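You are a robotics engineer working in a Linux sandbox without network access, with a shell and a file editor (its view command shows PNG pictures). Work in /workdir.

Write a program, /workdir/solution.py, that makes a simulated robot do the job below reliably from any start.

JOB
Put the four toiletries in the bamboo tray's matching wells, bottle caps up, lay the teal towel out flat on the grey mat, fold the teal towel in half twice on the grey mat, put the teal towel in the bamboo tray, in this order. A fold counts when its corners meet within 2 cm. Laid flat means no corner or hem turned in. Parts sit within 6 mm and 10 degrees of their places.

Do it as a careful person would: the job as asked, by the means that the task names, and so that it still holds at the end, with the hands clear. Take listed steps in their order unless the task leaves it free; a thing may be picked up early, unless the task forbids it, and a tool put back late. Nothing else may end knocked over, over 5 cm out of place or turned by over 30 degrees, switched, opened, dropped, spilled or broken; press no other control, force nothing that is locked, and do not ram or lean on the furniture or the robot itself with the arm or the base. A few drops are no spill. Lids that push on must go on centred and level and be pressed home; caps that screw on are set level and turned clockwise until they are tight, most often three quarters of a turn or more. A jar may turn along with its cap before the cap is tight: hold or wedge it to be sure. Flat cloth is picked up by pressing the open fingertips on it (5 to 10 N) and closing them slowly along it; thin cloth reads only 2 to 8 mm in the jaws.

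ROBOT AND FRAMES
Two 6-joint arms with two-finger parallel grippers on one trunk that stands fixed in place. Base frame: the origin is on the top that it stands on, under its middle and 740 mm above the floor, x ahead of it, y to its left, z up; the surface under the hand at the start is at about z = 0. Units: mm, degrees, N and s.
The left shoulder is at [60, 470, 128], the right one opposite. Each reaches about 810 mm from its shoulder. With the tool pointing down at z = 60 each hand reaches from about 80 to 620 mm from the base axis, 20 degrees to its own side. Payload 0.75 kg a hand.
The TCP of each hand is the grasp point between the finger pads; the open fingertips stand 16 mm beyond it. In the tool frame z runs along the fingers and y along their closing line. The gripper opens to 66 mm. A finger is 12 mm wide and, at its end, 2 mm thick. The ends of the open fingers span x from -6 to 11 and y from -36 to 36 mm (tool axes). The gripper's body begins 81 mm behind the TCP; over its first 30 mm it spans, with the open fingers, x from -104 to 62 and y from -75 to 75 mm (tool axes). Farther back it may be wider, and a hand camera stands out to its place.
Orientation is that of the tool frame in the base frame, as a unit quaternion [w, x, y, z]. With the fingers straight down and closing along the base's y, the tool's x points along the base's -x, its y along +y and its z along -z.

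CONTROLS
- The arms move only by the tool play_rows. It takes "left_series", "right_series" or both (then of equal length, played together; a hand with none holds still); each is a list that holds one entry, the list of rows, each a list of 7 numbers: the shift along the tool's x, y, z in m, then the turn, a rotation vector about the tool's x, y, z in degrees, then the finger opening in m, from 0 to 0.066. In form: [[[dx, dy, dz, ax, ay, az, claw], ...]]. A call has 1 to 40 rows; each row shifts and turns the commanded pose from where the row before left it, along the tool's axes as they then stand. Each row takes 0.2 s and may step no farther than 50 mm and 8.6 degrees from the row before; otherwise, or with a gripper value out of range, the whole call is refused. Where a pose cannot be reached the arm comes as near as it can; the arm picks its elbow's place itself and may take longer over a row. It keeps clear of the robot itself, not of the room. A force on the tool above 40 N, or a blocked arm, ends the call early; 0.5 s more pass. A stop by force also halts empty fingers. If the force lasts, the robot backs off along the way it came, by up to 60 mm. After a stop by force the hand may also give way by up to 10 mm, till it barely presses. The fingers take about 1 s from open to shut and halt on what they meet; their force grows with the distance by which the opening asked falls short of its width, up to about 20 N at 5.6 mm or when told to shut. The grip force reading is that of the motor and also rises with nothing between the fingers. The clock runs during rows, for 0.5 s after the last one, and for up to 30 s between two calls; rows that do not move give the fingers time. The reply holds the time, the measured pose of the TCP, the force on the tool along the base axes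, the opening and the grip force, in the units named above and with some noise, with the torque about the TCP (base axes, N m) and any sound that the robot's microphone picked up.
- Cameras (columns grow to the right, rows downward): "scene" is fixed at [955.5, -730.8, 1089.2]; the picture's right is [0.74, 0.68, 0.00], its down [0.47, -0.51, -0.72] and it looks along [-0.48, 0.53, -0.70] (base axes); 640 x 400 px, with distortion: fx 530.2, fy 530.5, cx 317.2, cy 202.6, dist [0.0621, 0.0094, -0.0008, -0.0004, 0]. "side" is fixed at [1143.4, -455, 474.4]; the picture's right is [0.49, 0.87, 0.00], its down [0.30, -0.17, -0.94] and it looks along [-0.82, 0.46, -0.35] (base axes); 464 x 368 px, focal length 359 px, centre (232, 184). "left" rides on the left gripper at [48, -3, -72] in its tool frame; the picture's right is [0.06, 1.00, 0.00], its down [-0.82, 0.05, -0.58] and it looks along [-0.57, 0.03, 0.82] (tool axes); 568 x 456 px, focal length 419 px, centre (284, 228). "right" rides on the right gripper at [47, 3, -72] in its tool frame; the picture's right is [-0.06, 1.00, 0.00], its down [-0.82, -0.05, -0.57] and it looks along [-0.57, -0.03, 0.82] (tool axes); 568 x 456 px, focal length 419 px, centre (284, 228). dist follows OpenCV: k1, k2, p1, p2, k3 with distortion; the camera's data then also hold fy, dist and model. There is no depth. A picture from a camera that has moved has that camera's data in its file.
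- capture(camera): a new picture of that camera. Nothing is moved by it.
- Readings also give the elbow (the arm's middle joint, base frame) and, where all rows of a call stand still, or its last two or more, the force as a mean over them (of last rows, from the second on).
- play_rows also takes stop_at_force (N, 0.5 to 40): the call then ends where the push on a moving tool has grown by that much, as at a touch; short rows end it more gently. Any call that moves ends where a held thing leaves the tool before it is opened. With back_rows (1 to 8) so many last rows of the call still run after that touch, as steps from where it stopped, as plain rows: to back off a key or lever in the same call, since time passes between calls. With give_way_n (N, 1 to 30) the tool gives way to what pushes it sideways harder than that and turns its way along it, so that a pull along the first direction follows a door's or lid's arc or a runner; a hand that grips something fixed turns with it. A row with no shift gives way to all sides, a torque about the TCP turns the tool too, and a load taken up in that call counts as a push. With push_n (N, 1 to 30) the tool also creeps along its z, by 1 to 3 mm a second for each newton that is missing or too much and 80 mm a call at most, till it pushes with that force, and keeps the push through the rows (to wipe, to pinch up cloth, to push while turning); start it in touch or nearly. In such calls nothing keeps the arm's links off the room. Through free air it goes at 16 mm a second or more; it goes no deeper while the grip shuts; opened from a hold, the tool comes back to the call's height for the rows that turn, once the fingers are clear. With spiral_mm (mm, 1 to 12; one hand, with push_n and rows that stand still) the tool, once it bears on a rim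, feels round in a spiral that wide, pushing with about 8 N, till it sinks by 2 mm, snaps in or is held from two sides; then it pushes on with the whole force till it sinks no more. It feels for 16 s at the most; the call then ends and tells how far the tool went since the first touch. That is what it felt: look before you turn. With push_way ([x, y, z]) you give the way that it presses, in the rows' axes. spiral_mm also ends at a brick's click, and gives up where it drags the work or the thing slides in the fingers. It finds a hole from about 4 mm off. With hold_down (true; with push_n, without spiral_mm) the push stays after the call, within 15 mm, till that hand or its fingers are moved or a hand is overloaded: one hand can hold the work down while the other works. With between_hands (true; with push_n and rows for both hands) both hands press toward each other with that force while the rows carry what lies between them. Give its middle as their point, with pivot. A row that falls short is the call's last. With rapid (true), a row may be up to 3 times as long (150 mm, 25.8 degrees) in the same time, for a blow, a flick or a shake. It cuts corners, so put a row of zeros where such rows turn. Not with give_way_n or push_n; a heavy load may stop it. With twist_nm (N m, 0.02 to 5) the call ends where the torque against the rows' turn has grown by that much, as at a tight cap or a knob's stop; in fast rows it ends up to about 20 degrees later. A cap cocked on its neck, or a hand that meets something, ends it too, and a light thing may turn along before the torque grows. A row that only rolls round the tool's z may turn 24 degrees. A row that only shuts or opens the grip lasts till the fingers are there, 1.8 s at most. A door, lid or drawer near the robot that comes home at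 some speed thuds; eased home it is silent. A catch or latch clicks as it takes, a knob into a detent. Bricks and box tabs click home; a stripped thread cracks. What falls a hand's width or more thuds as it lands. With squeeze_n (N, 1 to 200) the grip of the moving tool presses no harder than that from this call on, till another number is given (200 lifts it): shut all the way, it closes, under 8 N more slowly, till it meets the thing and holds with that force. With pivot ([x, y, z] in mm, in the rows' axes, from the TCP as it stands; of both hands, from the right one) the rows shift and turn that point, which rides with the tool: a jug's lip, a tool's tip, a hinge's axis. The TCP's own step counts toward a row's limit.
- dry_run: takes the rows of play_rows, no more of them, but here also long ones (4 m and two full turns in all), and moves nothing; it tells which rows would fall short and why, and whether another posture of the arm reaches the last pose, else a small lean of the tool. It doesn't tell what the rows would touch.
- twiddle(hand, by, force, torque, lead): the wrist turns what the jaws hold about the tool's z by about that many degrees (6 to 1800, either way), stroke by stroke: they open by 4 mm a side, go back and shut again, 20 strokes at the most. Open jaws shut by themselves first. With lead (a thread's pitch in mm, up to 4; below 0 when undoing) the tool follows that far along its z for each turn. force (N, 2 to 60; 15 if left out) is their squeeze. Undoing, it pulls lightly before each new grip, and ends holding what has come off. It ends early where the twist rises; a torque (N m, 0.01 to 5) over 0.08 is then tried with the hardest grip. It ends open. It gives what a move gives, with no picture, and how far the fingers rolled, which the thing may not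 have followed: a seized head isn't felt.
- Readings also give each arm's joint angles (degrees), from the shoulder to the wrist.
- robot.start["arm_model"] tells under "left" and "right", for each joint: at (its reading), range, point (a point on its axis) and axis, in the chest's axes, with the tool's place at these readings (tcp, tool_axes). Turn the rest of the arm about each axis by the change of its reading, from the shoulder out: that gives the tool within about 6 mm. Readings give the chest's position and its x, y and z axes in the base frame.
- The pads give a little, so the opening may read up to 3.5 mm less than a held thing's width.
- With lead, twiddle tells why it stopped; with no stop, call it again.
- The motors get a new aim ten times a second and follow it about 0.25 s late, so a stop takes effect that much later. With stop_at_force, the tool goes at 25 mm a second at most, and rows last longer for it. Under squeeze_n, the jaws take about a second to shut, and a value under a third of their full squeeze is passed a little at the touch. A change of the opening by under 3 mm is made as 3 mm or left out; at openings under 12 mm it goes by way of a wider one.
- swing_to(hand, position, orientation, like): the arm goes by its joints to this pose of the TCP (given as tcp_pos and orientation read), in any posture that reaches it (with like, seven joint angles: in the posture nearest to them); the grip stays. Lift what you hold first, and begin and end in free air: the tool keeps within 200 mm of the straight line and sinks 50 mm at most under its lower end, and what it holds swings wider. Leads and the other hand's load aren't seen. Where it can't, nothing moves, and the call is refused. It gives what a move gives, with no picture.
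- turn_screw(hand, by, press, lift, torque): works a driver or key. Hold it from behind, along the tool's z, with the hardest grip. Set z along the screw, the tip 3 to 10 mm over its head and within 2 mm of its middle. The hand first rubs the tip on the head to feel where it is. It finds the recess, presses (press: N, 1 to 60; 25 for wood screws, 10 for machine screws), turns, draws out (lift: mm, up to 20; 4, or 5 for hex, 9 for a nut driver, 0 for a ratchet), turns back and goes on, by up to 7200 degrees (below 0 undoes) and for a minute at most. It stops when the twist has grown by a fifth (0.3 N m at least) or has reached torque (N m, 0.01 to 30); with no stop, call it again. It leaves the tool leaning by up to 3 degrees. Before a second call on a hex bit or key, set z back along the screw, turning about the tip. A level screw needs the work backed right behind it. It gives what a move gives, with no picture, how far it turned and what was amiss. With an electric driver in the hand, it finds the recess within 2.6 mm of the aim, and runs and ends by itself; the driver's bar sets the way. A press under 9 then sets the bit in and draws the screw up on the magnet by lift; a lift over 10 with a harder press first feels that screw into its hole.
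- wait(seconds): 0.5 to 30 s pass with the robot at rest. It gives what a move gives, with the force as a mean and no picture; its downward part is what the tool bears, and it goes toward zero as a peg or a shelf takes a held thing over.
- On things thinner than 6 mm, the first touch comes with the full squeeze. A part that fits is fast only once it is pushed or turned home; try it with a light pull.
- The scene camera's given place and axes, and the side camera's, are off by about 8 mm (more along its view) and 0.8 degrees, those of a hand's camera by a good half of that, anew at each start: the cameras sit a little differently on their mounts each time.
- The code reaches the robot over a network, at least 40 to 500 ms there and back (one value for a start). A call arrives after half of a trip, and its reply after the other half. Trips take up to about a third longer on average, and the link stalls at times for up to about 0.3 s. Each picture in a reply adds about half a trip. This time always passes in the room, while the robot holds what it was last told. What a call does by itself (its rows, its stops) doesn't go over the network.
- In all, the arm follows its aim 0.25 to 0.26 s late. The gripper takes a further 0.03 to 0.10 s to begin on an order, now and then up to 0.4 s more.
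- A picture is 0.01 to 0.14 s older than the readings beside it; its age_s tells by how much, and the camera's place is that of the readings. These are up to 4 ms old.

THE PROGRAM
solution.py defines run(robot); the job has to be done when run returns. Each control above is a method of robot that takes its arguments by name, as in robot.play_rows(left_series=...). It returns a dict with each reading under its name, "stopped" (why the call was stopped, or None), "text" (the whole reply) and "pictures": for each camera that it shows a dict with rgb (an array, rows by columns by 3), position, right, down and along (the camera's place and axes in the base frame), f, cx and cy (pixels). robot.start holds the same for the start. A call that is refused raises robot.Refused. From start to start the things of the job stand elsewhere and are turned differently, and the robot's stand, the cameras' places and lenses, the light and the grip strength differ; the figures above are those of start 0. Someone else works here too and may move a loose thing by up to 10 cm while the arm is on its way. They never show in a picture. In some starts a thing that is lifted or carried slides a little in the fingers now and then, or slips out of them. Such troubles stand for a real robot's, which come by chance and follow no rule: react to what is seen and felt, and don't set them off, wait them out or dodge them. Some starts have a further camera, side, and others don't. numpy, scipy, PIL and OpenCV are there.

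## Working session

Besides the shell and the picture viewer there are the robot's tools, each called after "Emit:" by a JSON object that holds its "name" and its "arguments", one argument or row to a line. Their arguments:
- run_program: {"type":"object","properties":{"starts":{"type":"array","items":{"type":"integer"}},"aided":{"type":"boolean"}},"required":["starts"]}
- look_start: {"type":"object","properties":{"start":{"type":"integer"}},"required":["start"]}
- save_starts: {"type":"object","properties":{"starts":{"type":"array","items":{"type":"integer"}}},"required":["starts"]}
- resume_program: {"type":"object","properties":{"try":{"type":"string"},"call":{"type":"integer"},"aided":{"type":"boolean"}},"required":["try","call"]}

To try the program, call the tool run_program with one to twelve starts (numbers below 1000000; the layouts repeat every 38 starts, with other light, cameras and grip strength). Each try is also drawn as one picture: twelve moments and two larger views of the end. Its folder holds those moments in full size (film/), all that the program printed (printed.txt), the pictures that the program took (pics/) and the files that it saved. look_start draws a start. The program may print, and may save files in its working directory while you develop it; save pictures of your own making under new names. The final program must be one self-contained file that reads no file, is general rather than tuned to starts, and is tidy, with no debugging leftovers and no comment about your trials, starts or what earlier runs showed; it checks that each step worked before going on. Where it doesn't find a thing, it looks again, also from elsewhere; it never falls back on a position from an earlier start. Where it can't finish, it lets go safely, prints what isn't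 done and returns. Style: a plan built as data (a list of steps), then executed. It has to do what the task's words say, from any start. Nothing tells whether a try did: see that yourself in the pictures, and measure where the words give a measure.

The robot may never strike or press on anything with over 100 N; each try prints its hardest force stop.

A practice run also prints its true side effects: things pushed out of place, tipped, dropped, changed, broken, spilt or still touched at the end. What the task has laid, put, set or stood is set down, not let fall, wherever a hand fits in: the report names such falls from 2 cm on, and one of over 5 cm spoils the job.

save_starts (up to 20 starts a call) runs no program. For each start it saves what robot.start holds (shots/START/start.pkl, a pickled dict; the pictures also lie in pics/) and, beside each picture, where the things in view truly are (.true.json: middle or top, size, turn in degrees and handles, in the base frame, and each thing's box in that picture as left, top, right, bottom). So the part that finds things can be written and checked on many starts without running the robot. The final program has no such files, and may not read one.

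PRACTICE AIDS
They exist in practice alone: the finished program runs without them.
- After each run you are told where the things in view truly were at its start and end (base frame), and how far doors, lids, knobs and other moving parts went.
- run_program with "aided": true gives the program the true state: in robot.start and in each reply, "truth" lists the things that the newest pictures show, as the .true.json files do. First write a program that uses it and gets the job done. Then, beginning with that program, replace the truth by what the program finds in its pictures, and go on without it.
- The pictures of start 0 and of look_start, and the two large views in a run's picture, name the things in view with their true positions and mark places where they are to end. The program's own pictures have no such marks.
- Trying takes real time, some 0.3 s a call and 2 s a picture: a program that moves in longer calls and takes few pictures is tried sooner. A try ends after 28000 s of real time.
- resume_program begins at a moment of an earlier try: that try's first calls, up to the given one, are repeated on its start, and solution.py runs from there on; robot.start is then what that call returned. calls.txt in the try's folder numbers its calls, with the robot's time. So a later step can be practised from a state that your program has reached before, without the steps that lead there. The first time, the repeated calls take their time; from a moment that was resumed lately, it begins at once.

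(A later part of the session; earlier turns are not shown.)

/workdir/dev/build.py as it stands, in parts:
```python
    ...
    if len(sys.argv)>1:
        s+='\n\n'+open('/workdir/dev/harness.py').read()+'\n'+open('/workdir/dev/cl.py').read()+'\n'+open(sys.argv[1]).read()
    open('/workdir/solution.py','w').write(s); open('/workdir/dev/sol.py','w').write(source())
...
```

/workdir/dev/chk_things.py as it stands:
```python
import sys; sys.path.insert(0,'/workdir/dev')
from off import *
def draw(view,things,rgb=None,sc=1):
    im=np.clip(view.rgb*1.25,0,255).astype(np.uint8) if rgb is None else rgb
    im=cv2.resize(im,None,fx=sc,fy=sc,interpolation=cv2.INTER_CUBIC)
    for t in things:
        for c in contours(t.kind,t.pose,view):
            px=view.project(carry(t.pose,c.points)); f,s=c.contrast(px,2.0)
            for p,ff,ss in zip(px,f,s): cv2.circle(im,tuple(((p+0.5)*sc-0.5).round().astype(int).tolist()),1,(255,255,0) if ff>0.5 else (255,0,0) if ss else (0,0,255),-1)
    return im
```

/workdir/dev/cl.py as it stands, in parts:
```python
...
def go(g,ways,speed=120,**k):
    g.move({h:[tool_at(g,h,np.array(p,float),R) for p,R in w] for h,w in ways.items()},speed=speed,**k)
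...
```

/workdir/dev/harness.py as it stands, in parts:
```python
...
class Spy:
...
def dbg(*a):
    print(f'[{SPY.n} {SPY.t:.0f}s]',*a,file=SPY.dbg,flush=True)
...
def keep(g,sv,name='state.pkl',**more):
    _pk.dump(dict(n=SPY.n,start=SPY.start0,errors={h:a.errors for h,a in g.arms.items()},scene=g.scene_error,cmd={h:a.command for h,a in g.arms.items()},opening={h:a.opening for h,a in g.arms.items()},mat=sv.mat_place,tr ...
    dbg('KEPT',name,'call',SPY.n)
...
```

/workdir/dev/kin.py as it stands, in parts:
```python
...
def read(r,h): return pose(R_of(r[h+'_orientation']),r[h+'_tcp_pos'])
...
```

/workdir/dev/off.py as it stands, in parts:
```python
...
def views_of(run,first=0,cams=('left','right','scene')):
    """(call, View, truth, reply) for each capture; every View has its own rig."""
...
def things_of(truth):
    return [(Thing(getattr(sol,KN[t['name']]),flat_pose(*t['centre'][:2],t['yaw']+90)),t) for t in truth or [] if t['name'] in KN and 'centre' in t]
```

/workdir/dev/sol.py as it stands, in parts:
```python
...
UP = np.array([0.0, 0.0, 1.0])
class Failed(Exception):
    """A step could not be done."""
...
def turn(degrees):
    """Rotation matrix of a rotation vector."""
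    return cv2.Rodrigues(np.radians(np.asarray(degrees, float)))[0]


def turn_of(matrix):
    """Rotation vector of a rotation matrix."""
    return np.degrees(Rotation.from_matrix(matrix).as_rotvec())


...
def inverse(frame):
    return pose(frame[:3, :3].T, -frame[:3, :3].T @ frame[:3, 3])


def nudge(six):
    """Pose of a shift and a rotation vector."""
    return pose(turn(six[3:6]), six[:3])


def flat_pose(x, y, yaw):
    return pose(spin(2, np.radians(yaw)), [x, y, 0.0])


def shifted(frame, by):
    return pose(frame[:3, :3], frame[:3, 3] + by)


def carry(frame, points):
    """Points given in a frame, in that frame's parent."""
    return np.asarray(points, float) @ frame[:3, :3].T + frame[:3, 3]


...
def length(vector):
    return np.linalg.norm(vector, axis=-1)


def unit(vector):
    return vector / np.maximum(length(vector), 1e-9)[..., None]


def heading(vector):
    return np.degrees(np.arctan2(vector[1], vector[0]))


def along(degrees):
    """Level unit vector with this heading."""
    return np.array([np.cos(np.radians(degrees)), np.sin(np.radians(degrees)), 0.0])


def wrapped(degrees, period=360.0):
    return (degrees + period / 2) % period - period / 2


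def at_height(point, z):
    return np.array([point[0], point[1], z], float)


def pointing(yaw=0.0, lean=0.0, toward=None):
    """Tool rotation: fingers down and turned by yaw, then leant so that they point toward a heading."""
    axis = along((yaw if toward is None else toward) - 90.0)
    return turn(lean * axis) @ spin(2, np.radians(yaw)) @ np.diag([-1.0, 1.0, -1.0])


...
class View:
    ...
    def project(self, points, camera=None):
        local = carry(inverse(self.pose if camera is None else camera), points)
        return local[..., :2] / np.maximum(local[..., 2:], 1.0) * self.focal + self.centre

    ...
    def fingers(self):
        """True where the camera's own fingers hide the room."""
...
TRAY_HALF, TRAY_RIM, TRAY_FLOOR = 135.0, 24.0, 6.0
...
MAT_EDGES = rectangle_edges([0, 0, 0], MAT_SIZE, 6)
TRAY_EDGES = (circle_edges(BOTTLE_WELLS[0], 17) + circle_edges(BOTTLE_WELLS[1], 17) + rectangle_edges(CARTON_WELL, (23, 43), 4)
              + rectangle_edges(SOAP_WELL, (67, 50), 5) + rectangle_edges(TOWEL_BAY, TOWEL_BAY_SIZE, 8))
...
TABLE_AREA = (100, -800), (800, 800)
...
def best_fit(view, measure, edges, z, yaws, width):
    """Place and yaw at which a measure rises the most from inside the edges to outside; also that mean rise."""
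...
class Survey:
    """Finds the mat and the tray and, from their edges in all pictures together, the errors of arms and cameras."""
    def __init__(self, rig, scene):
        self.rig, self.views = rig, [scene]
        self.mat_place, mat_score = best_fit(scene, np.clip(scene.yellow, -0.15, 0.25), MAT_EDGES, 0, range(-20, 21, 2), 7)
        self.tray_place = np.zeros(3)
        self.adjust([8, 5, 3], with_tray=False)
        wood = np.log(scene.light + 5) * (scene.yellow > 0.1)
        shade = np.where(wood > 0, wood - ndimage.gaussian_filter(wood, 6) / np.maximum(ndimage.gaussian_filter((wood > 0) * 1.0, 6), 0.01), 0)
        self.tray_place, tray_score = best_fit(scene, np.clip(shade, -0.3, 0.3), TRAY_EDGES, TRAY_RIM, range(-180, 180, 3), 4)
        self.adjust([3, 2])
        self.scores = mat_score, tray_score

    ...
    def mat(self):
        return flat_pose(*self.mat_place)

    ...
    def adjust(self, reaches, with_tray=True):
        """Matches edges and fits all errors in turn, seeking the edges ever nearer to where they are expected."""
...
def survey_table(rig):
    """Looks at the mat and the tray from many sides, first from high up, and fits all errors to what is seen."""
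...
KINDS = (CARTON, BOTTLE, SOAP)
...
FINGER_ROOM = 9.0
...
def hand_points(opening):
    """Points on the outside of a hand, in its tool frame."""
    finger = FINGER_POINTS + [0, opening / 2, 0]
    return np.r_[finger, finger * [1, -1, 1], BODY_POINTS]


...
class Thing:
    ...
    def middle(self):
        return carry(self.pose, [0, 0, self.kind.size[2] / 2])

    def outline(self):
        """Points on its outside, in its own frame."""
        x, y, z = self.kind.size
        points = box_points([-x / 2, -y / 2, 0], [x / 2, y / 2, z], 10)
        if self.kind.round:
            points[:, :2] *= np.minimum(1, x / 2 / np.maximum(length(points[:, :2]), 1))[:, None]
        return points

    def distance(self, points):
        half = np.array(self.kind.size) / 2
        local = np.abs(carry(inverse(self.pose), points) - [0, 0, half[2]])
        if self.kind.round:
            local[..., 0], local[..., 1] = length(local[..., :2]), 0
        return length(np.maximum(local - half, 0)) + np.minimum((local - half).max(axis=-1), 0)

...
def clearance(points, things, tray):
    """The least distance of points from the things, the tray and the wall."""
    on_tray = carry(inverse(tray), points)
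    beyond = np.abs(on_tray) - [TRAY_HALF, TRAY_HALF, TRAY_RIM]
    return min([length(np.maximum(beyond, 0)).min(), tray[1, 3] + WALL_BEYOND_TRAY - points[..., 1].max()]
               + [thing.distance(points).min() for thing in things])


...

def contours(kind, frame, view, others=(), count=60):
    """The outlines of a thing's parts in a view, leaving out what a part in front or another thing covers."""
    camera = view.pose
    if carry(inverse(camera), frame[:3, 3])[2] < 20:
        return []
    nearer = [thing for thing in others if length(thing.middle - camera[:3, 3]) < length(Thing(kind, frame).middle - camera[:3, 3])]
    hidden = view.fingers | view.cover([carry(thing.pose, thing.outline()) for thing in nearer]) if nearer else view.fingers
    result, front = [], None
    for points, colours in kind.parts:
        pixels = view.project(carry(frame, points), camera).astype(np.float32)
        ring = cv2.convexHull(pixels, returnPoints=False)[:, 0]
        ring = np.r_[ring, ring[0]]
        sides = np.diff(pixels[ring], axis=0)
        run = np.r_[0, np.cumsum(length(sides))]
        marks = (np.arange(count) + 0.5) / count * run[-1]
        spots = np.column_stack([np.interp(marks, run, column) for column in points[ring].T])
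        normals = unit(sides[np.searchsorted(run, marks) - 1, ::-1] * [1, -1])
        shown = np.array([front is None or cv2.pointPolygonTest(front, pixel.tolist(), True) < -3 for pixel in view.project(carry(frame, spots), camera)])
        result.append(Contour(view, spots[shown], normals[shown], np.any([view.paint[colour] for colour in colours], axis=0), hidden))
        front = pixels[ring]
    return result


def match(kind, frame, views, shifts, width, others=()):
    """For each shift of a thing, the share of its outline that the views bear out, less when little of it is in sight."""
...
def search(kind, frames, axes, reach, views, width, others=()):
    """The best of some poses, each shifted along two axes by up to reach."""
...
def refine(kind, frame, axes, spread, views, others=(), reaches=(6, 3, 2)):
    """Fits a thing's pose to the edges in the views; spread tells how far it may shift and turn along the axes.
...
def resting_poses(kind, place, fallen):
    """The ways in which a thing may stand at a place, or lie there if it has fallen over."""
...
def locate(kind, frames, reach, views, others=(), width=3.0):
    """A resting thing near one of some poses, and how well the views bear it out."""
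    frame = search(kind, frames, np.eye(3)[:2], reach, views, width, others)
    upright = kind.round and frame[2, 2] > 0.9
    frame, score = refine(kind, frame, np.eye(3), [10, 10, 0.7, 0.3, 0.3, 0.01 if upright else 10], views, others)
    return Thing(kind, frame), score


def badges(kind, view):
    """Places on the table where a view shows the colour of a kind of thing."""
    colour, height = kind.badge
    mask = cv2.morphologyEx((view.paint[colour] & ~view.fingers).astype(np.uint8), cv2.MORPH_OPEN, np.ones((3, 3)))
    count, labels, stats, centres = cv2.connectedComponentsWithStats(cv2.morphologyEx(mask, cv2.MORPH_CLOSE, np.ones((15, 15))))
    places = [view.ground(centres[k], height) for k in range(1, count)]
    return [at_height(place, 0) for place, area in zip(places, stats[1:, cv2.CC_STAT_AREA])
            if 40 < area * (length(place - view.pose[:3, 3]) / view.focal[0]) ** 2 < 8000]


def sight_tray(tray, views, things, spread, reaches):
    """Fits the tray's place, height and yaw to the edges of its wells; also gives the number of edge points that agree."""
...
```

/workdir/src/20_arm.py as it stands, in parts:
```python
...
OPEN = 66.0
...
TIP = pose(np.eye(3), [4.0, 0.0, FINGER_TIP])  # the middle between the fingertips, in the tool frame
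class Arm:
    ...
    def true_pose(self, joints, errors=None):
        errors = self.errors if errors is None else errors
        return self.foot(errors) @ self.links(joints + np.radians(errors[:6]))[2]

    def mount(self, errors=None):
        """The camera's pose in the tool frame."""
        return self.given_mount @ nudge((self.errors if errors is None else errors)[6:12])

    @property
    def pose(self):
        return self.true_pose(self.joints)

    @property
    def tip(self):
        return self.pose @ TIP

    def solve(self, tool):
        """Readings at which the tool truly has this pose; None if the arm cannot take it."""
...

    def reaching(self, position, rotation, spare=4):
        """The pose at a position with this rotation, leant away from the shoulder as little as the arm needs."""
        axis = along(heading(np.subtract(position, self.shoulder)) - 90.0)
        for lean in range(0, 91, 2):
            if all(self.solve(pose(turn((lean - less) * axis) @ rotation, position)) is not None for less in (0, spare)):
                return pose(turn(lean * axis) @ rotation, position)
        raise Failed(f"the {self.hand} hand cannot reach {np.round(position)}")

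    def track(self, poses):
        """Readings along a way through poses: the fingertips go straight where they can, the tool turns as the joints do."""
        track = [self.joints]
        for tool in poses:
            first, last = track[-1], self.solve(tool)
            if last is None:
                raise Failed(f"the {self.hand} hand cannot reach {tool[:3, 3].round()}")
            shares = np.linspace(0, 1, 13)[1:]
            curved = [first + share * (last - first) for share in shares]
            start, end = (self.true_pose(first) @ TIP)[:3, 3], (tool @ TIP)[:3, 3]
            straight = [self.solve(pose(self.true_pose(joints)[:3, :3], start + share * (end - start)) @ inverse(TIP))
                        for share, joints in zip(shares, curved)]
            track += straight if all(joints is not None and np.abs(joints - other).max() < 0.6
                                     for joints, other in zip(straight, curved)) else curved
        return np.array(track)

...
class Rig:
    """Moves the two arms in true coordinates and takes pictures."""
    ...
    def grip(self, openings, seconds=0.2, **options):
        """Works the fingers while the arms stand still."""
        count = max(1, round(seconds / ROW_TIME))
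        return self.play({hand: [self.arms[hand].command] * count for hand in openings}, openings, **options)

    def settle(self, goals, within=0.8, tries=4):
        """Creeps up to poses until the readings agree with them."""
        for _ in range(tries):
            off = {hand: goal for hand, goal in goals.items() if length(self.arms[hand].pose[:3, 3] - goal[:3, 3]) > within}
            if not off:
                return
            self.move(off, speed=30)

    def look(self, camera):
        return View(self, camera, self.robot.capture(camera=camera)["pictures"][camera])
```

View /workdir/view/a.png

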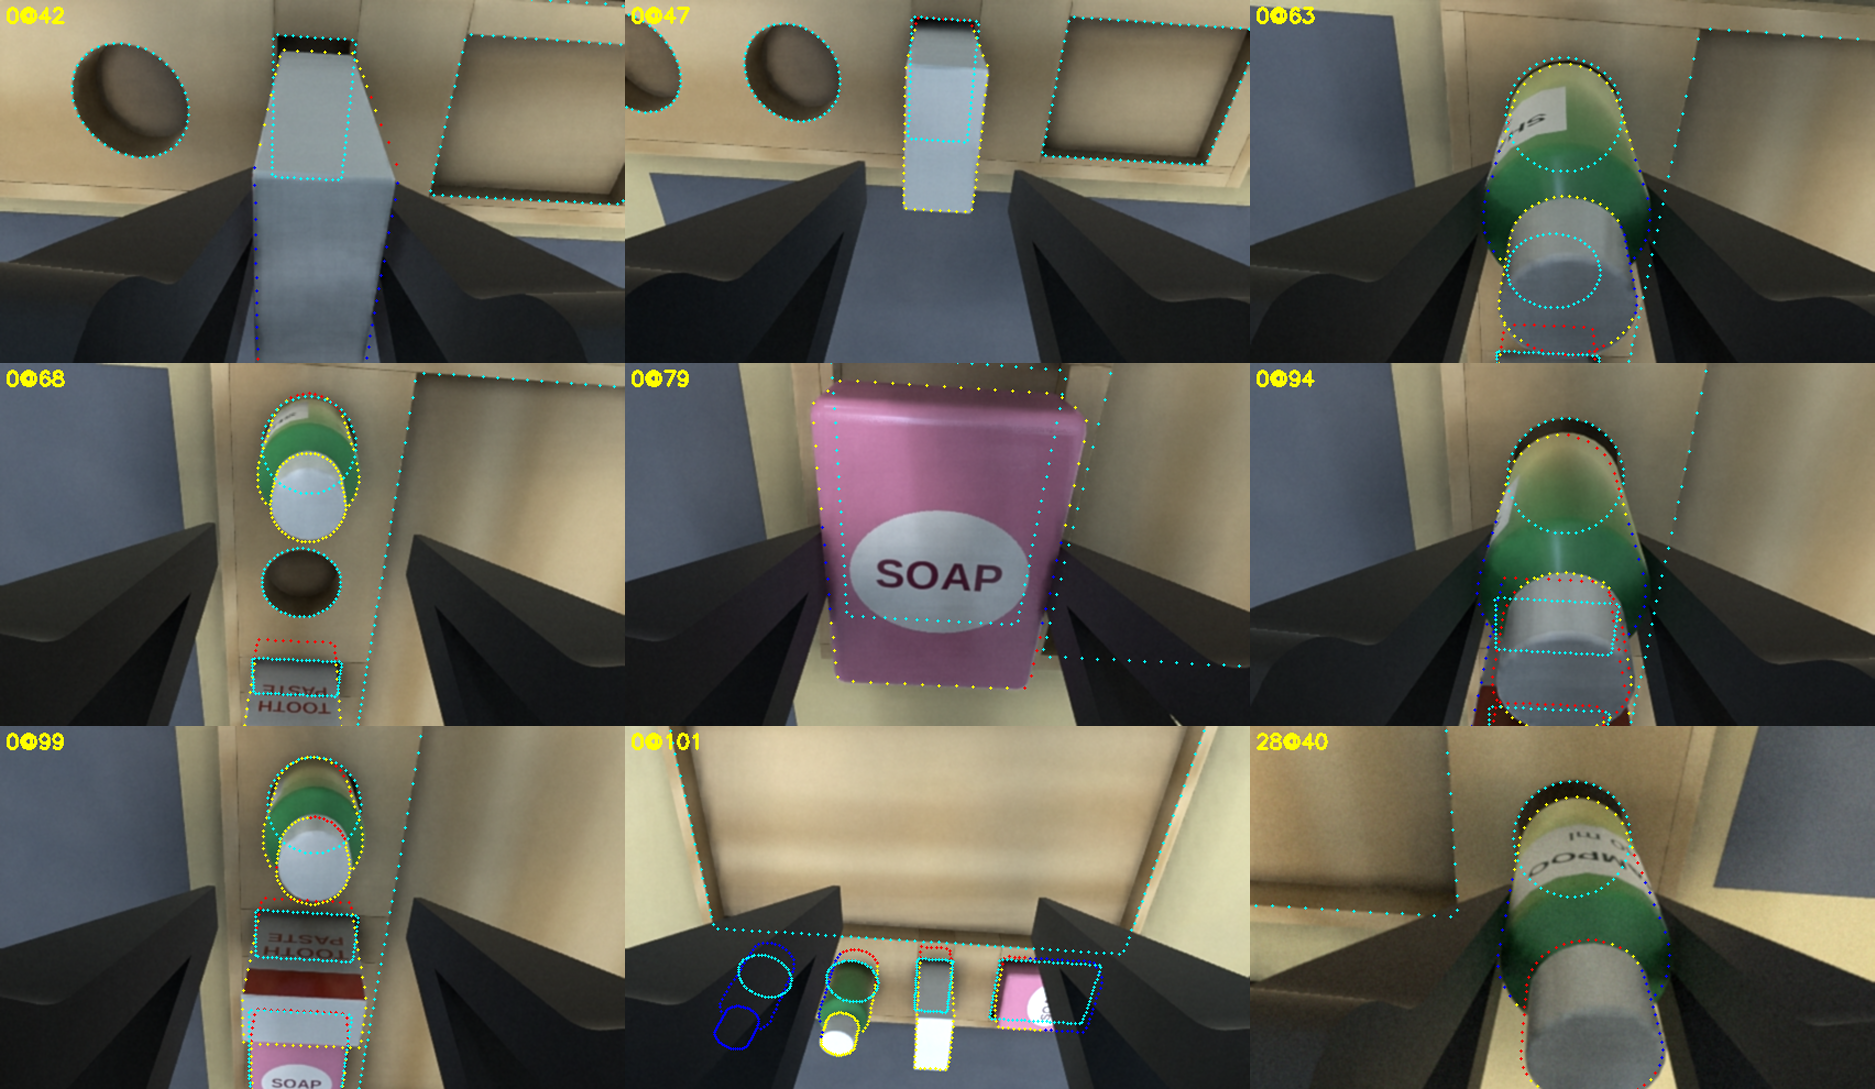

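```bash
cd /workdir && python3 - <<'E'
s=open('src/20_arm.py').read()
a=s.index('    def reaching(self'); b=s.index('    def track(self')
s=s[:a]+'''    def leant(self, position, rotation, most=90, spare=2):
        """The tool pose with the fingertips at a position and this rotation, leant to or from the shoulder as little as the arm needs."""
        axis = along(heading(np.subtract(position, self.shoulder)) - 90.0)
        for lean in sorted(range(-most, most + 1, 2), key=abs):
            tools = [pose(turn((lean + more) * axis) @ rotation, position) @ inverse(TIP) for more in (0, -spare, spare)]
            if all(joints is not None and abs(joints[3]) < np.radians(95) for joints in map(self.solve, tools)):
                return tools[0]
        raise Failed(f"the {self.hand} hand cannot reach {np.round(position)}")

    def raised(self, tool, height):
        """A tool pose with its fingertips brought to a height."""
        return self.leant(at_height((tool @ TIP)[:3, 3], height), tool[:3, :3])

'''+s[b:]
open('src/20_arm.py','w').write(s)
s=open('src/55_see_things.py').read()
s=s.replace('''        shown = np.array([front is None or cv2.pointPolygonTest(front, pixel.tolist(), True) < -3 for pixel in view.project(carry(frame, spots), camera)])
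''','''        shown = np.array([front is None or cv2.pointPolygonTest(front, pixel.tolist(), True) < -3 for pixel in view.project(carry(frame, spots), camera)])
        if sunk:
            shown &= carry(frame, spots)[:, 2] > TRAY_RIM
''')
s=s.replace("def contours(kind, frame, view, others=(), count=60):","def contours(kind, frame, view, others=(), count=60):")
s=s.replace('''    result, front = [], None
''','''    sunk = abs(frame[2, 3] - kind.floor) < 3.5 and frame[2, 2] > 0.98
    result, front = [], None
''')
open('src/55_see_things.py','w').write(s)
E
cat > src/60_toiletries.py <<'E'


# ---------------------------------------------------------------- putting the toiletries in

# Where the left hand looks for toiletries from: x and y from the tray's middle, height of the fingertips, yaw and lean.
SEARCH_VIEWS = [[(70, -130, 220, 0, 12), (70, -10, 220, 0, 12), (70, 70, 220, 35, 10), (20, 100, 220, 85, 10)],
                [(-40, 100, 220, 100, 10), (-20, -20, 230, -90, 0), (40, -190, 220, -35, 5), (-80, -180, 220, -70, 5),
                 (130, 150, 200, -60, 0), (130, -60, 200, 70, 0)]]
OVER_THINGS = 108.0
GOOD_MATCH = 0.55


@dataclass(eq=False)
class Transfer:
    """How a thing gets to its well: the grasp as the tool's pose in the thing's frame, and the thing's yaw in the tray."""
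    thing: Thing
    well: np.ndarray
    grasp: np.ndarray
    opening: float
    yaw: float
    cost: float

    def goal(self, tray, height):
        return shifted(tray @ flat_pose(*self.well[:2], self.yaw), UP * height)


class Toiletries:
    """Finds the toiletries and moves them into their wells with the left hand."""

    def __init__(self, rig, survey):
        self.rig, self.survey, self.arm = rig, survey, rig.arms["left"]
        self.things, self.stale = [], True

    def well_of(self, thing):
        local = inverse(self.survey.tray) @ thing.pose
        turned = 0 if thing.kind.round else abs(wrapped(heading(local[:, 0]), 180))
        if local[2, 2] > np.cos(np.radians(9)) and turned < 9 and abs(local[2, 3] - thing.kind.floor) < 4:
            return next((well for well in thing.kind.wells if length(local[:2, 3] - well[:2]) < 5), None)
        return None

    def free_wells(self, kind):
        return [well for well in kind.wells if not any(self.well_of(thing) is well for thing in self.things)]

    def loose(self):
        return [thing for thing in self.things if self.well_of(thing) is None]

    def missing(self, kind):
        return len(kind.wells) - sum(thing.kind is kind for thing in self.things)

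    # ------------------------------------------------------------ moving among them

    def travel(self, goal, heights=(OVER_THINGS,), load=None, opening=None, speed=200.0):
        """Takes the hand to a pose by the first way that is clear: straight or round by the towel's bay, low or high."""
        arm, tray = self.arm, self.survey.tray
        points = hand_points(max(arm.opening, opening or 0, arm.gap))
        others = [thing for thing in self.things if thing is not load]
        if load:
            points = np.r_[points, carry(inverse(arm.pose) @ load.pose, load.outline())]
        ways = []
        for height in heights:
            first, last = (arm.raised(tool, max(height, (tool @ TIP)[2, 3])) for tool in (arm.pose, goal))
            bay = at_height(carry(tray, [30, 25, 0]), max(height, min((tool @ TIP)[2, 3] for tool in (first, last))))
            for turns in ([], [first], [last], [first, last]):
                try:
                    way = [first] + [arm.leant(bay, tool[:3, :3]) for tool in turns] + [last]
                    room = min(clearance(carry(arm.true_pose(joints), points), others, tray) for joints in arm.track(way)[13:])
                except Failed:
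                    continue
                ways.append((min(room, 8.0), -len(ways), way))
                if room >= 8.0:
                    break
            if ways and max(ways)[0] >= 8.0:
                break
        if not ways:
            raise Failed("there is no way for the left hand")
        self.move(max(ways)[2] + [goal], speed=speed, openings=opening and {"left": opening})

    def move(self, way, **options):
        stopped = self.rig.move({"left": way}, rest=1, **options)
        if stopped:
            raise Failed(f"the left hand was stopped: {stopped}")

    def look_from(self, x, y, z, yaw, lean):
        self.travel(self.arm.leant(self.survey.tray[:3, 3] + [x, y, z], pointing(yaw, lean)), opening=OPEN)
        return self.rig.look("left")

    # ------------------------------------------------------------ finding them

    def find(self):
        """Looks about until all four are found, in their wells or elsewhere."""
        views, self.things = [], []
        for places in SEARCH_VIEWS:
            views += [self.look_from(*place) for place in places]
            self.follow_tray(views)
            self.things = []
            for fallen in (False, True):
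                for kind in KINDS:
                    self.things += self.recognise(kind, views, fallen)
            if not any(self.missing(kind) for kind in KINDS):
                self.stale = False
                return
        raise Failed("not found: " + ", ".join(kind.name for kind in KINDS if self.missing(kind)))

    def recognise(self, kind, views, fallen):
        """The things of a kind that are still missing, as far as the views show them."""
        if not self.missing(kind):
            return []
        found = [] if fallen else [self.seated(kind, well, views) for well in kind.wells]
        places = []
        for place in (place for view in views for place in badges(kind, view, fallen)):
            if TABLE_AREA[0][0] < place[0] < TABLE_AREA[1][0] and all(length(place - other) > 12 for other in places):
                places.append(place)
        for place in places:
            on_tray = np.abs(carry(inverse(self.survey.tray), place)[:2]).max() < TRAY_HALF
            frames = resting_poses(kind, place + UP * TRAY_FLOOR * on_tray, fallen)
            found.append(locate(kind, frames, 30 if fallen else 16, views, self.things))
        result = []
        for thing, score in sorted(found, key=lambda pair: -pair[1]):
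            if score > GOOD_MATCH and all(other.distance(thing.middle) > 5 for other in self.things + result):
                result.append(thing)
        return result[:self.missing(kind)]

    def seated(self, kind, well, views):
        """The thing that stands in a well, and how well the views bear that out."""
        frame = shifted(self.survey.tray @ flat_pose(*well[:2], 0), UP * kind.floor)
        frame, score = refine(kind, frame, np.eye(3), [2, 2, 2, 2, 2, 0.01 if kind.round else 2], views, self.things)
        return Thing(kind, frame), score

    def follow_tray(self, views):
        """Measures the tray anew in views from above, wherever near its old place it may have got to."""
        tray, agreeing = sight_tray(self.survey.tray, views, [], [5, 5, 0.5, 2], [12, 6, 3, 2])
        if agreeing < 25 * len(views):
            self.survey.find_tray(self.rig.look("scene"))
            tray, agreeing = sight_tray(self.survey.tray, views, [], [5, 5, 0.5, 2], [12, 6, 3, 2])
        self.survey.tray_place = np.r_[tray[:2, 3], heading(tray[:, 0])]

    # ------------------------------------------------------------ choosing a grasp

    def transfers(self, thing):
        """The ways in which the hand can take a standing thing and set it into a well, with their costs."""
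        arm, tray, kind = self.arm, self.survey.tray, thing.kind
        others = [other for other in self.things if other is not thing]
        for well, yaw, lean in itertools.product(self.free_wells(kind)[:1], kind.grip_yaws, (0, -8, 8, -16, 16, -24, 24, -32, 32)):
            grasp = pose(pointing(yaw, lean), UP * kind.grip_height) @ inverse(TIP)
            wanted = thing.pose @ grasp
            try:
                tool = arm.leant((wanted @ TIP)[:3, 3], wanted[:3, :3], most=8)
            except Failed:
                continue
            opening = min(OPEN, thing.width(wanted) + 2 * FINGER_ROOM)
            points = hand_points(opening)
            room = clearance(carry(tool, points), others, tray)
            cost = (-3 * min(room, 18) + 10 * max(0, 2 - room) + 0.5 * abs(lean) + 2 * length(turn_of(tool[:3, :3].T @ wanted[:3, :3]))
                    + 0.1 * length(thing.pose[:3, 3] - carry(tray, well)) + 8 * (thing.width(wanted) > min(kind.size[:2]) + 1))
            for turned in np.arange(0, 360, 90) - yaw if kind.round else (0, 180):
                transfer = Transfer(thing, well, grasp, opening, turned, cost)
                set_down = transfer.goal(tray, kind.floor) @ grasp
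                joints = [arm.solve(shifted(set_down, UP * z)) for z in (0, 40)]
                if all(values is not None for values in joints):
                    room = min([other.distance(carry(set_down, points)).min() for other in others] + [14])
                    rolls = np.degrees([arm.joints[5], arm.solve(tool)[5], joints[0][5]])
                    transfer.cost += -3 * room + 0.05 * np.abs(np.diff(rolls)).sum() + 0.5 * np.maximum(np.abs(rolls[1:]) - 150, 0).sum()
                    yield transfer

    def choose(self, things):
        best = min((transfer for thing in things for transfer in self.transfers(thing)), key=lambda t: t.cost, default=None)
        if best is None:
            raise Failed("the hand finds no hold on the " + things[0].kind.name)
        return best

    # ------------------------------------------------------------ taking and setting in

    def grasp_pose(self, transfer):
        wanted = transfer.thing.pose @ transfer.grasp
        return self.arm.leant((wanted @ TIP)[:3, 3], wanted[:3, :3], most=12)

    def pick(self, transfer):
        """Looks at a thing from close by, takes it and checks the grip."""
        arm, thing, tray = self.arm, transfer.thing, self.survey.tray
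        others = [other for other in self.things if other is not thing]
        above = arm.raised(self.grasp_pose(transfer), OVER_THINGS)
        back = arm.raised(shifted(above, 25 * unit(at_height(above[:3, 0], 0))), OVER_THINGS)
        self.travel(back if clearance(carry(back, hand_points(OPEN)), others, tray) > 12 else above, opening=OPEN)
        view = self.rig.look("left")
        turns = [0] if thing.kind.round else range(-12, 13, 4)
        seen, score = locate(thing.kind, [thing.pose @ flat_pose(0, 0, yaw) for yaw in turns], 9, [view], others, width=4.0)
        note("close", thing.kind.name, seen.pose[:3, 3] - thing.pose[:3, 3], score)
        if score < GOOD_MATCH:
            raise Failed(f"the {thing.kind.name} is no longer where it was seen")
        thing.pose = seen.pose
        tool = self.grasp_pose(transfer)
        self.move([arm.raised(tool, OVER_THINGS), arm.raised(tool, thing.kind.size[2] + 18)], speed=120, openings={"left": transfer.opening})
        self.move([arm.raised(tool, (tool @ TIP)[2, 3] + 15), tool], speed=55)
        self.rig.settle({"left": tool}, within=1.5, tries=2)
        self.rig.grip({"left": 0}, 0.6)
        width = thing.width(thing.pose @ transfer.grasp)
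        note("grip", arm.gap, width)
        if not width - 4.5 < arm.gap < width + 1.5:
            raise Failed(f"the fingers did not close on the {thing.kind.name}")
        held = inverse(arm.pose) @ thing.pose
        rolled = np.cross(inverse(transfer.grasp)[:3, :3] @ transfer.grasp[:3, 1], held[:3, :3] @ transfer.grasp[:3, 1])
        held = pose(turn(-np.degrees(rolled)), np.zeros(3)) @ held
        held[1, 3] -= Thing(thing.kind, held).middle[1]
        return held

    def measure_hold(self, thing, held, view):
        """The thing's pose in the tool frame as the hand's camera shows it, even if it has slid or turned in the fingers."""
        tool, kind = self.arm.pose, thing.kind
        if self.arm.gap < min(kind.size) - 6:
            raise Failed(f"the {kind.name} has slipped out of the fingers")
        spread = [3, 1, 3, 0.7, 4, 0.7]
        frame, score = refine(kind, tool @ held, tool[:3, :3], spread, [view], reaches=(10, 5, 3, 2))
        if score < 0.75:
            tipped = [tool @ nudge([0, 0, 0, 0, angle, 0]) @ held for angle in range(-36, 37, 4)]
            guess = search(kind, tipped, tool[:3, :3].T[[0, 2]], 22, [view], 6.0)
            frame, score = max((frame, score), refine(kind, guess, tool[:3, :3], spread, [view], reaches=(10, 5, 3, 2)), key=lambda pair: pair[1])
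        change = inverse(tool) @ frame @ inverse(held)
        note("hold", (inverse(tool) @ frame)[:3, 3] - held[:3, 3], turn_of(change[:3, :3]), score)
        if score < 0.4:
            raise Failed(f"the {kind.name} is not seen in the fingers")
        thing.pose = frame
        return inverse(tool) @ frame

    def tool_for(self, transfer, held, tray, height):
        """The tool pose that has the held thing upright over its well, with its foot at a height."""
        return transfer.goal(tray, height) @ inverse(held)

    def set_in(self, transfer, held):
        """Carries a thing low over the table to its well, lines it up by sight, lowers it and lets go."""
        arm, thing, tray, kind = self.arm, transfer.thing, self.survey.tray, transfer.thing.kind
        thing.pose = arm.pose @ held
        heights = [kind.grip_height + foot for foot in (TRAY_RIM + 14, OVER_THINGS - 10)]
        self.travel(self.tool_for(transfer, held, tray, TRAY_RIM + 20), heights, load=thing, speed=130)
        for attempt, offset in enumerate([(0, 0), (0, 0), (1.3, 0), (-1.3, 0), (0, 1.3), (0, -1.3)]):
            for height in (TRAY_RIM + 8, TRAY_RIM + 3.5):
                view = self.rig.look("left")
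                held = self.measure_hold(thing, held, view)
                tray, agreeing = sight_tray(tray, [view], self.things, [1.5, 1.5, 0.7, 0.4], [12, 6, 3, 2])
                note("tray", carry(tray, transfer.well) - carry(self.survey.tray, transfer.well), agreeing)
                goal = shifted(self.tool_for(transfer, held, tray, height), [*offset, 0])
                self.move(goal, speed=25)
            self.rig.settle({"left": goal}, within=0.6, tries=2)
            note("lined", (arm.pose @ held)[:3, 3] - (goal @ held)[:3, 3])
            deepest = max(kind.floor, height + TRAY_RIM + 1.5 - (goal @ TIP)[2, 3] - tray[2, 3])
            entered = shifted(goal, UP * (max(TRAY_RIM - 8, deepest) - height))
            self.rig.move({"left": entered}, speed=20, rest=1)
            short = (arm.pose @ held)[:3, 3] - (entered @ held)[:3, 3]
            note("entered", short)
            if short[2] < 3.5 and length(short[:2]) < 3.5:
                break
            self.move(shifted(goal, UP * 12), speed=40)
        else:
            raise Failed(f"the {kind.name} does not go into its well")
        self.rig.move({"left": shifted(goal, UP * (deepest + 0.5 - height))}, speed=30, rest=1)
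        self.rig.grip({"left": min(OPEN, arm.gap + 12)}, 0.6)
        thing.pose = transfer.goal(tray, kind.floor)
        self.move([shifted(arm.pose, UP * 20), arm.raised(arm.pose, OVER_THINGS)], speed=100)
        self.rig.grip({"left": OPEN})
        self.things.remove(thing)
        seen, score = self.seated(kind, transfer.well, [self.rig.look("left")])
        self.things.append(seen)
        note("seated", seen.pose[:3, 3] - thing.pose[:3, 3], turn_of(seen.pose[:3, :3]), score)
        if score < GOOD_MATCH or self.well_of(seen) is None:
            raise Failed(f"the {kind.name} is not seen in its well")

    def back_off(self):
        """Opens the fingers and rises clear."""
        self.rig.grip({"left": min(OPEN, max(self.arm.gap + 12, self.arm.opening))}, 0.6)
        self.rig.move({"left": self.arm.raised(self.arm.pose, max(OVER_THINGS, self.arm.tip[2, 3]))}, speed=80)

    def put_all_in(self):
        trouble = None
        for _ in range(10):
            try:
                if self.stale:
                    self.find()
                    note("found", *[(thing.kind.name, thing.pose[:3, 3], round(heading(thing.pose[:, 0])), round(thing.pose[2, 2], 1)) for thing in self.things])
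                if not self.loose():
                    return
                transfer = self.choose(self.loose())
                self.set_in(transfer, self.pick(transfer))
            except Failed as failure:
                note("FAILED", failure)
                trouble, self.stale = failure, True
                self.back_off()
        raise trouble
E
python3 - <<'E'
s=open('/workdir/src/55_see_things.py').read()
s=s.replace('''def badges(kind, view):''','''def badges(kind, view, fallen):''').replace('''    colour, height = kind.badge
''','''    colour, height = kind.badge[0], min(kind.size) if fallen else kind.badge[1]
''')
open('/workdir/src/55_see_things.py','w').write(s)
s=open('/workdir/src/40_survey.py').read()
a=s.index("        wood = np.log("); b=s.index("    @property\n    def mat(")
s=s[:a]+'''        self.find_tray(scene)
        self.adjust([3, 2])

    def find_tray(self, scene):
        wood = np.log(scene.light + 5) * (scene.yellow > 0.1)
        shade = np.where(wood > 0, wood - ndimage.gaussian_filter(wood, 6) / np.maximum(ndimage.gaussian_filter((wood > 0) * 1.0, 6), 0.01), 0)
        self.tray_place = best_fit(scene, np.clip(shade, -0.3, 0.3), TRAY_EDGES, TRAY_RIM, range(-180, 180, 3), 4)[0]

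'''+s[b:]
s=s.replace("self.mat_place, mat_score = best_fit(scene, np.clip(scene.yellow, -0.15, 0.25), MAT_EDGES, 0, range(-20, 21, 2), 7)","self.mat_place = best_fit(scene, np.clip(scene.yellow, -0.15, 0.25), MAT_EDGES, 0, range(-20, 21, 2), 7)[0]")
open('/workdir/src/40_survey.py','w').write(s)
s=open('/workdir/dev/build.py').read()
s='''import glob,re
def source(notes=True):
    s=''.join(open(f).read() for f in sorted(glob.glob('/workdir/src/*.py'))).rstrip('\\n')+'\\n'
    return s if notes else re.sub(r'(?m)^ *note\\(.*\\n','',s)
if __name__=='__main__':
    import sys
    s=source(False)
    if len(sys.argv)>1:
        s=source()+'\\n\\n'+open('/workdir/dev/harness.py').read()+'\\n'+open('/workdir/dev/cl.py').read()+'\\n'+open(sys.argv[1]).read()
    open('/workdir/solution.py','w').write(s); open('/workdir/dev/sol.py','w').write(source()+'\\n\\ndef note(*a):\\n    print(*a)\\n')
    compile(s,'solution.py','exec')
'''
open('/workdir/dev/build.py','w').write(s)
open('/workdir/dev/harness.py','a').write('''
def note(*a):
    dbg(*[round(float(x),2) if isinstance(x,(float,np.floating)) else x for x in a])
''')
E
cat > dev/exp_t2.py <<'E'
def run(robot):
    robot=Spy(robot); g=Rig(robot); robot.rig=g
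    try:
        sv=survey_table(g); keep(g,sv,'cal.pkl'); M=sv.mat[:3,3]
        g.move({'right':pose(pointing(0,0),M+[-90,-300,250])},rest=1); g.look('right')
        Toiletries(g,sv).put_all_in()
        keep(g,sv)
    except Exception: dbg(_tb.format_exc())
E
python3 dev/build.py dev/exp_t2.py; python3 - <<'E'
import sys,time; sys.path.insert(0,'dev')
from chk_things import *
for s in (0,5,7,8,12,24,28,33):
    c=pickle.load(open(f'runs/022_start{s}/cal.pkl','rb')); V=views_of(f'022_start{s}',23,('left',))[:2]; g=V[0][1].rig
    sv=Survey.__new__(Survey); sv.tray_place=c['tray']; T=Toiletries(g,sv); vs=[v[1] for v in V]; t0=time.time(); out=''
    tr=[x for v in V for x,_ in things_of(v[2])]
    out+=str(sight_tray(sv.tray,vs,[],[5,5,.5,2],[12,6,3,2])[1])
    for k in KINDS:
        R=T.recognise(k,vs,False); T.things+=R
        for r in R:
            n=min([x for x in tr if x.kind is k],key=lambda x:length(x.middle-r.middle))
            out+=f' {k.name[:3]}{(r.middle-n.middle)[:2].round()} {0 if k.round else wrapped(heading(r.pose[:,0])-heading(n.pose[:,0]),180):.0f} s{match(k,r.pose,vs,np.zeros((1,3)),2.0)[0]:.2f}'
    print(s,out,round(time.time()-t0,1))
E
```

```text
0 296 too[ 1. -2.] -1 s0.96 sha[ 0. -4.] 0 s0.97 sha[ 1. -2.] 0 s0.92 soa[-1. -3.] 0 s0.99 0.6
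5 295 too[-6.  1.] 1 s1.00 sha[-6.  2.] 0 s0.93 soa[-5.  1.] -0 s1.00 0.4
7 296 too[ 2. -2.] -0 s0.95 sha[ 4. -3.] 0 s0.92 sha[ 3. -2.] 0 s0.91 soa[ 2. -2.] 1 s0.74 0.6
8 250 too[-4. -1.] 0 s0.92 sha[-4. -1.] 0 s1.00 sha[-3. -1.] 0 s0.96 soa[-4. -1.] 0 s0.99 0.5
12 251 too[-4.  3.] 0 s0.95 sha[-4.  3.] 0 s0.97 sha[-3.  3.] 0 s0.91 soa[-3.  3.] 1 s0.75 0.5
24 319 sha[ 4. -0.] 0 s0.91 sha[ 5. -0.] 0 s0.83 soa[ 3. -1.] -1 s0.88 0.5
28 284 too[-2.  3.] -1 s0.96 sha[-3.  2.] 0 s0.93 sha[-1.  2.] 0 s0.91 soa[-1.  1.] 0 s0.82 0.5
33 281 too[-0. -0.] 0 s0.96 sha[1. 0.] 0 s0.97 sha[-0. -0.] 0 s0.95 soa[ 1. -0.] 0 s0.94 0.4
```

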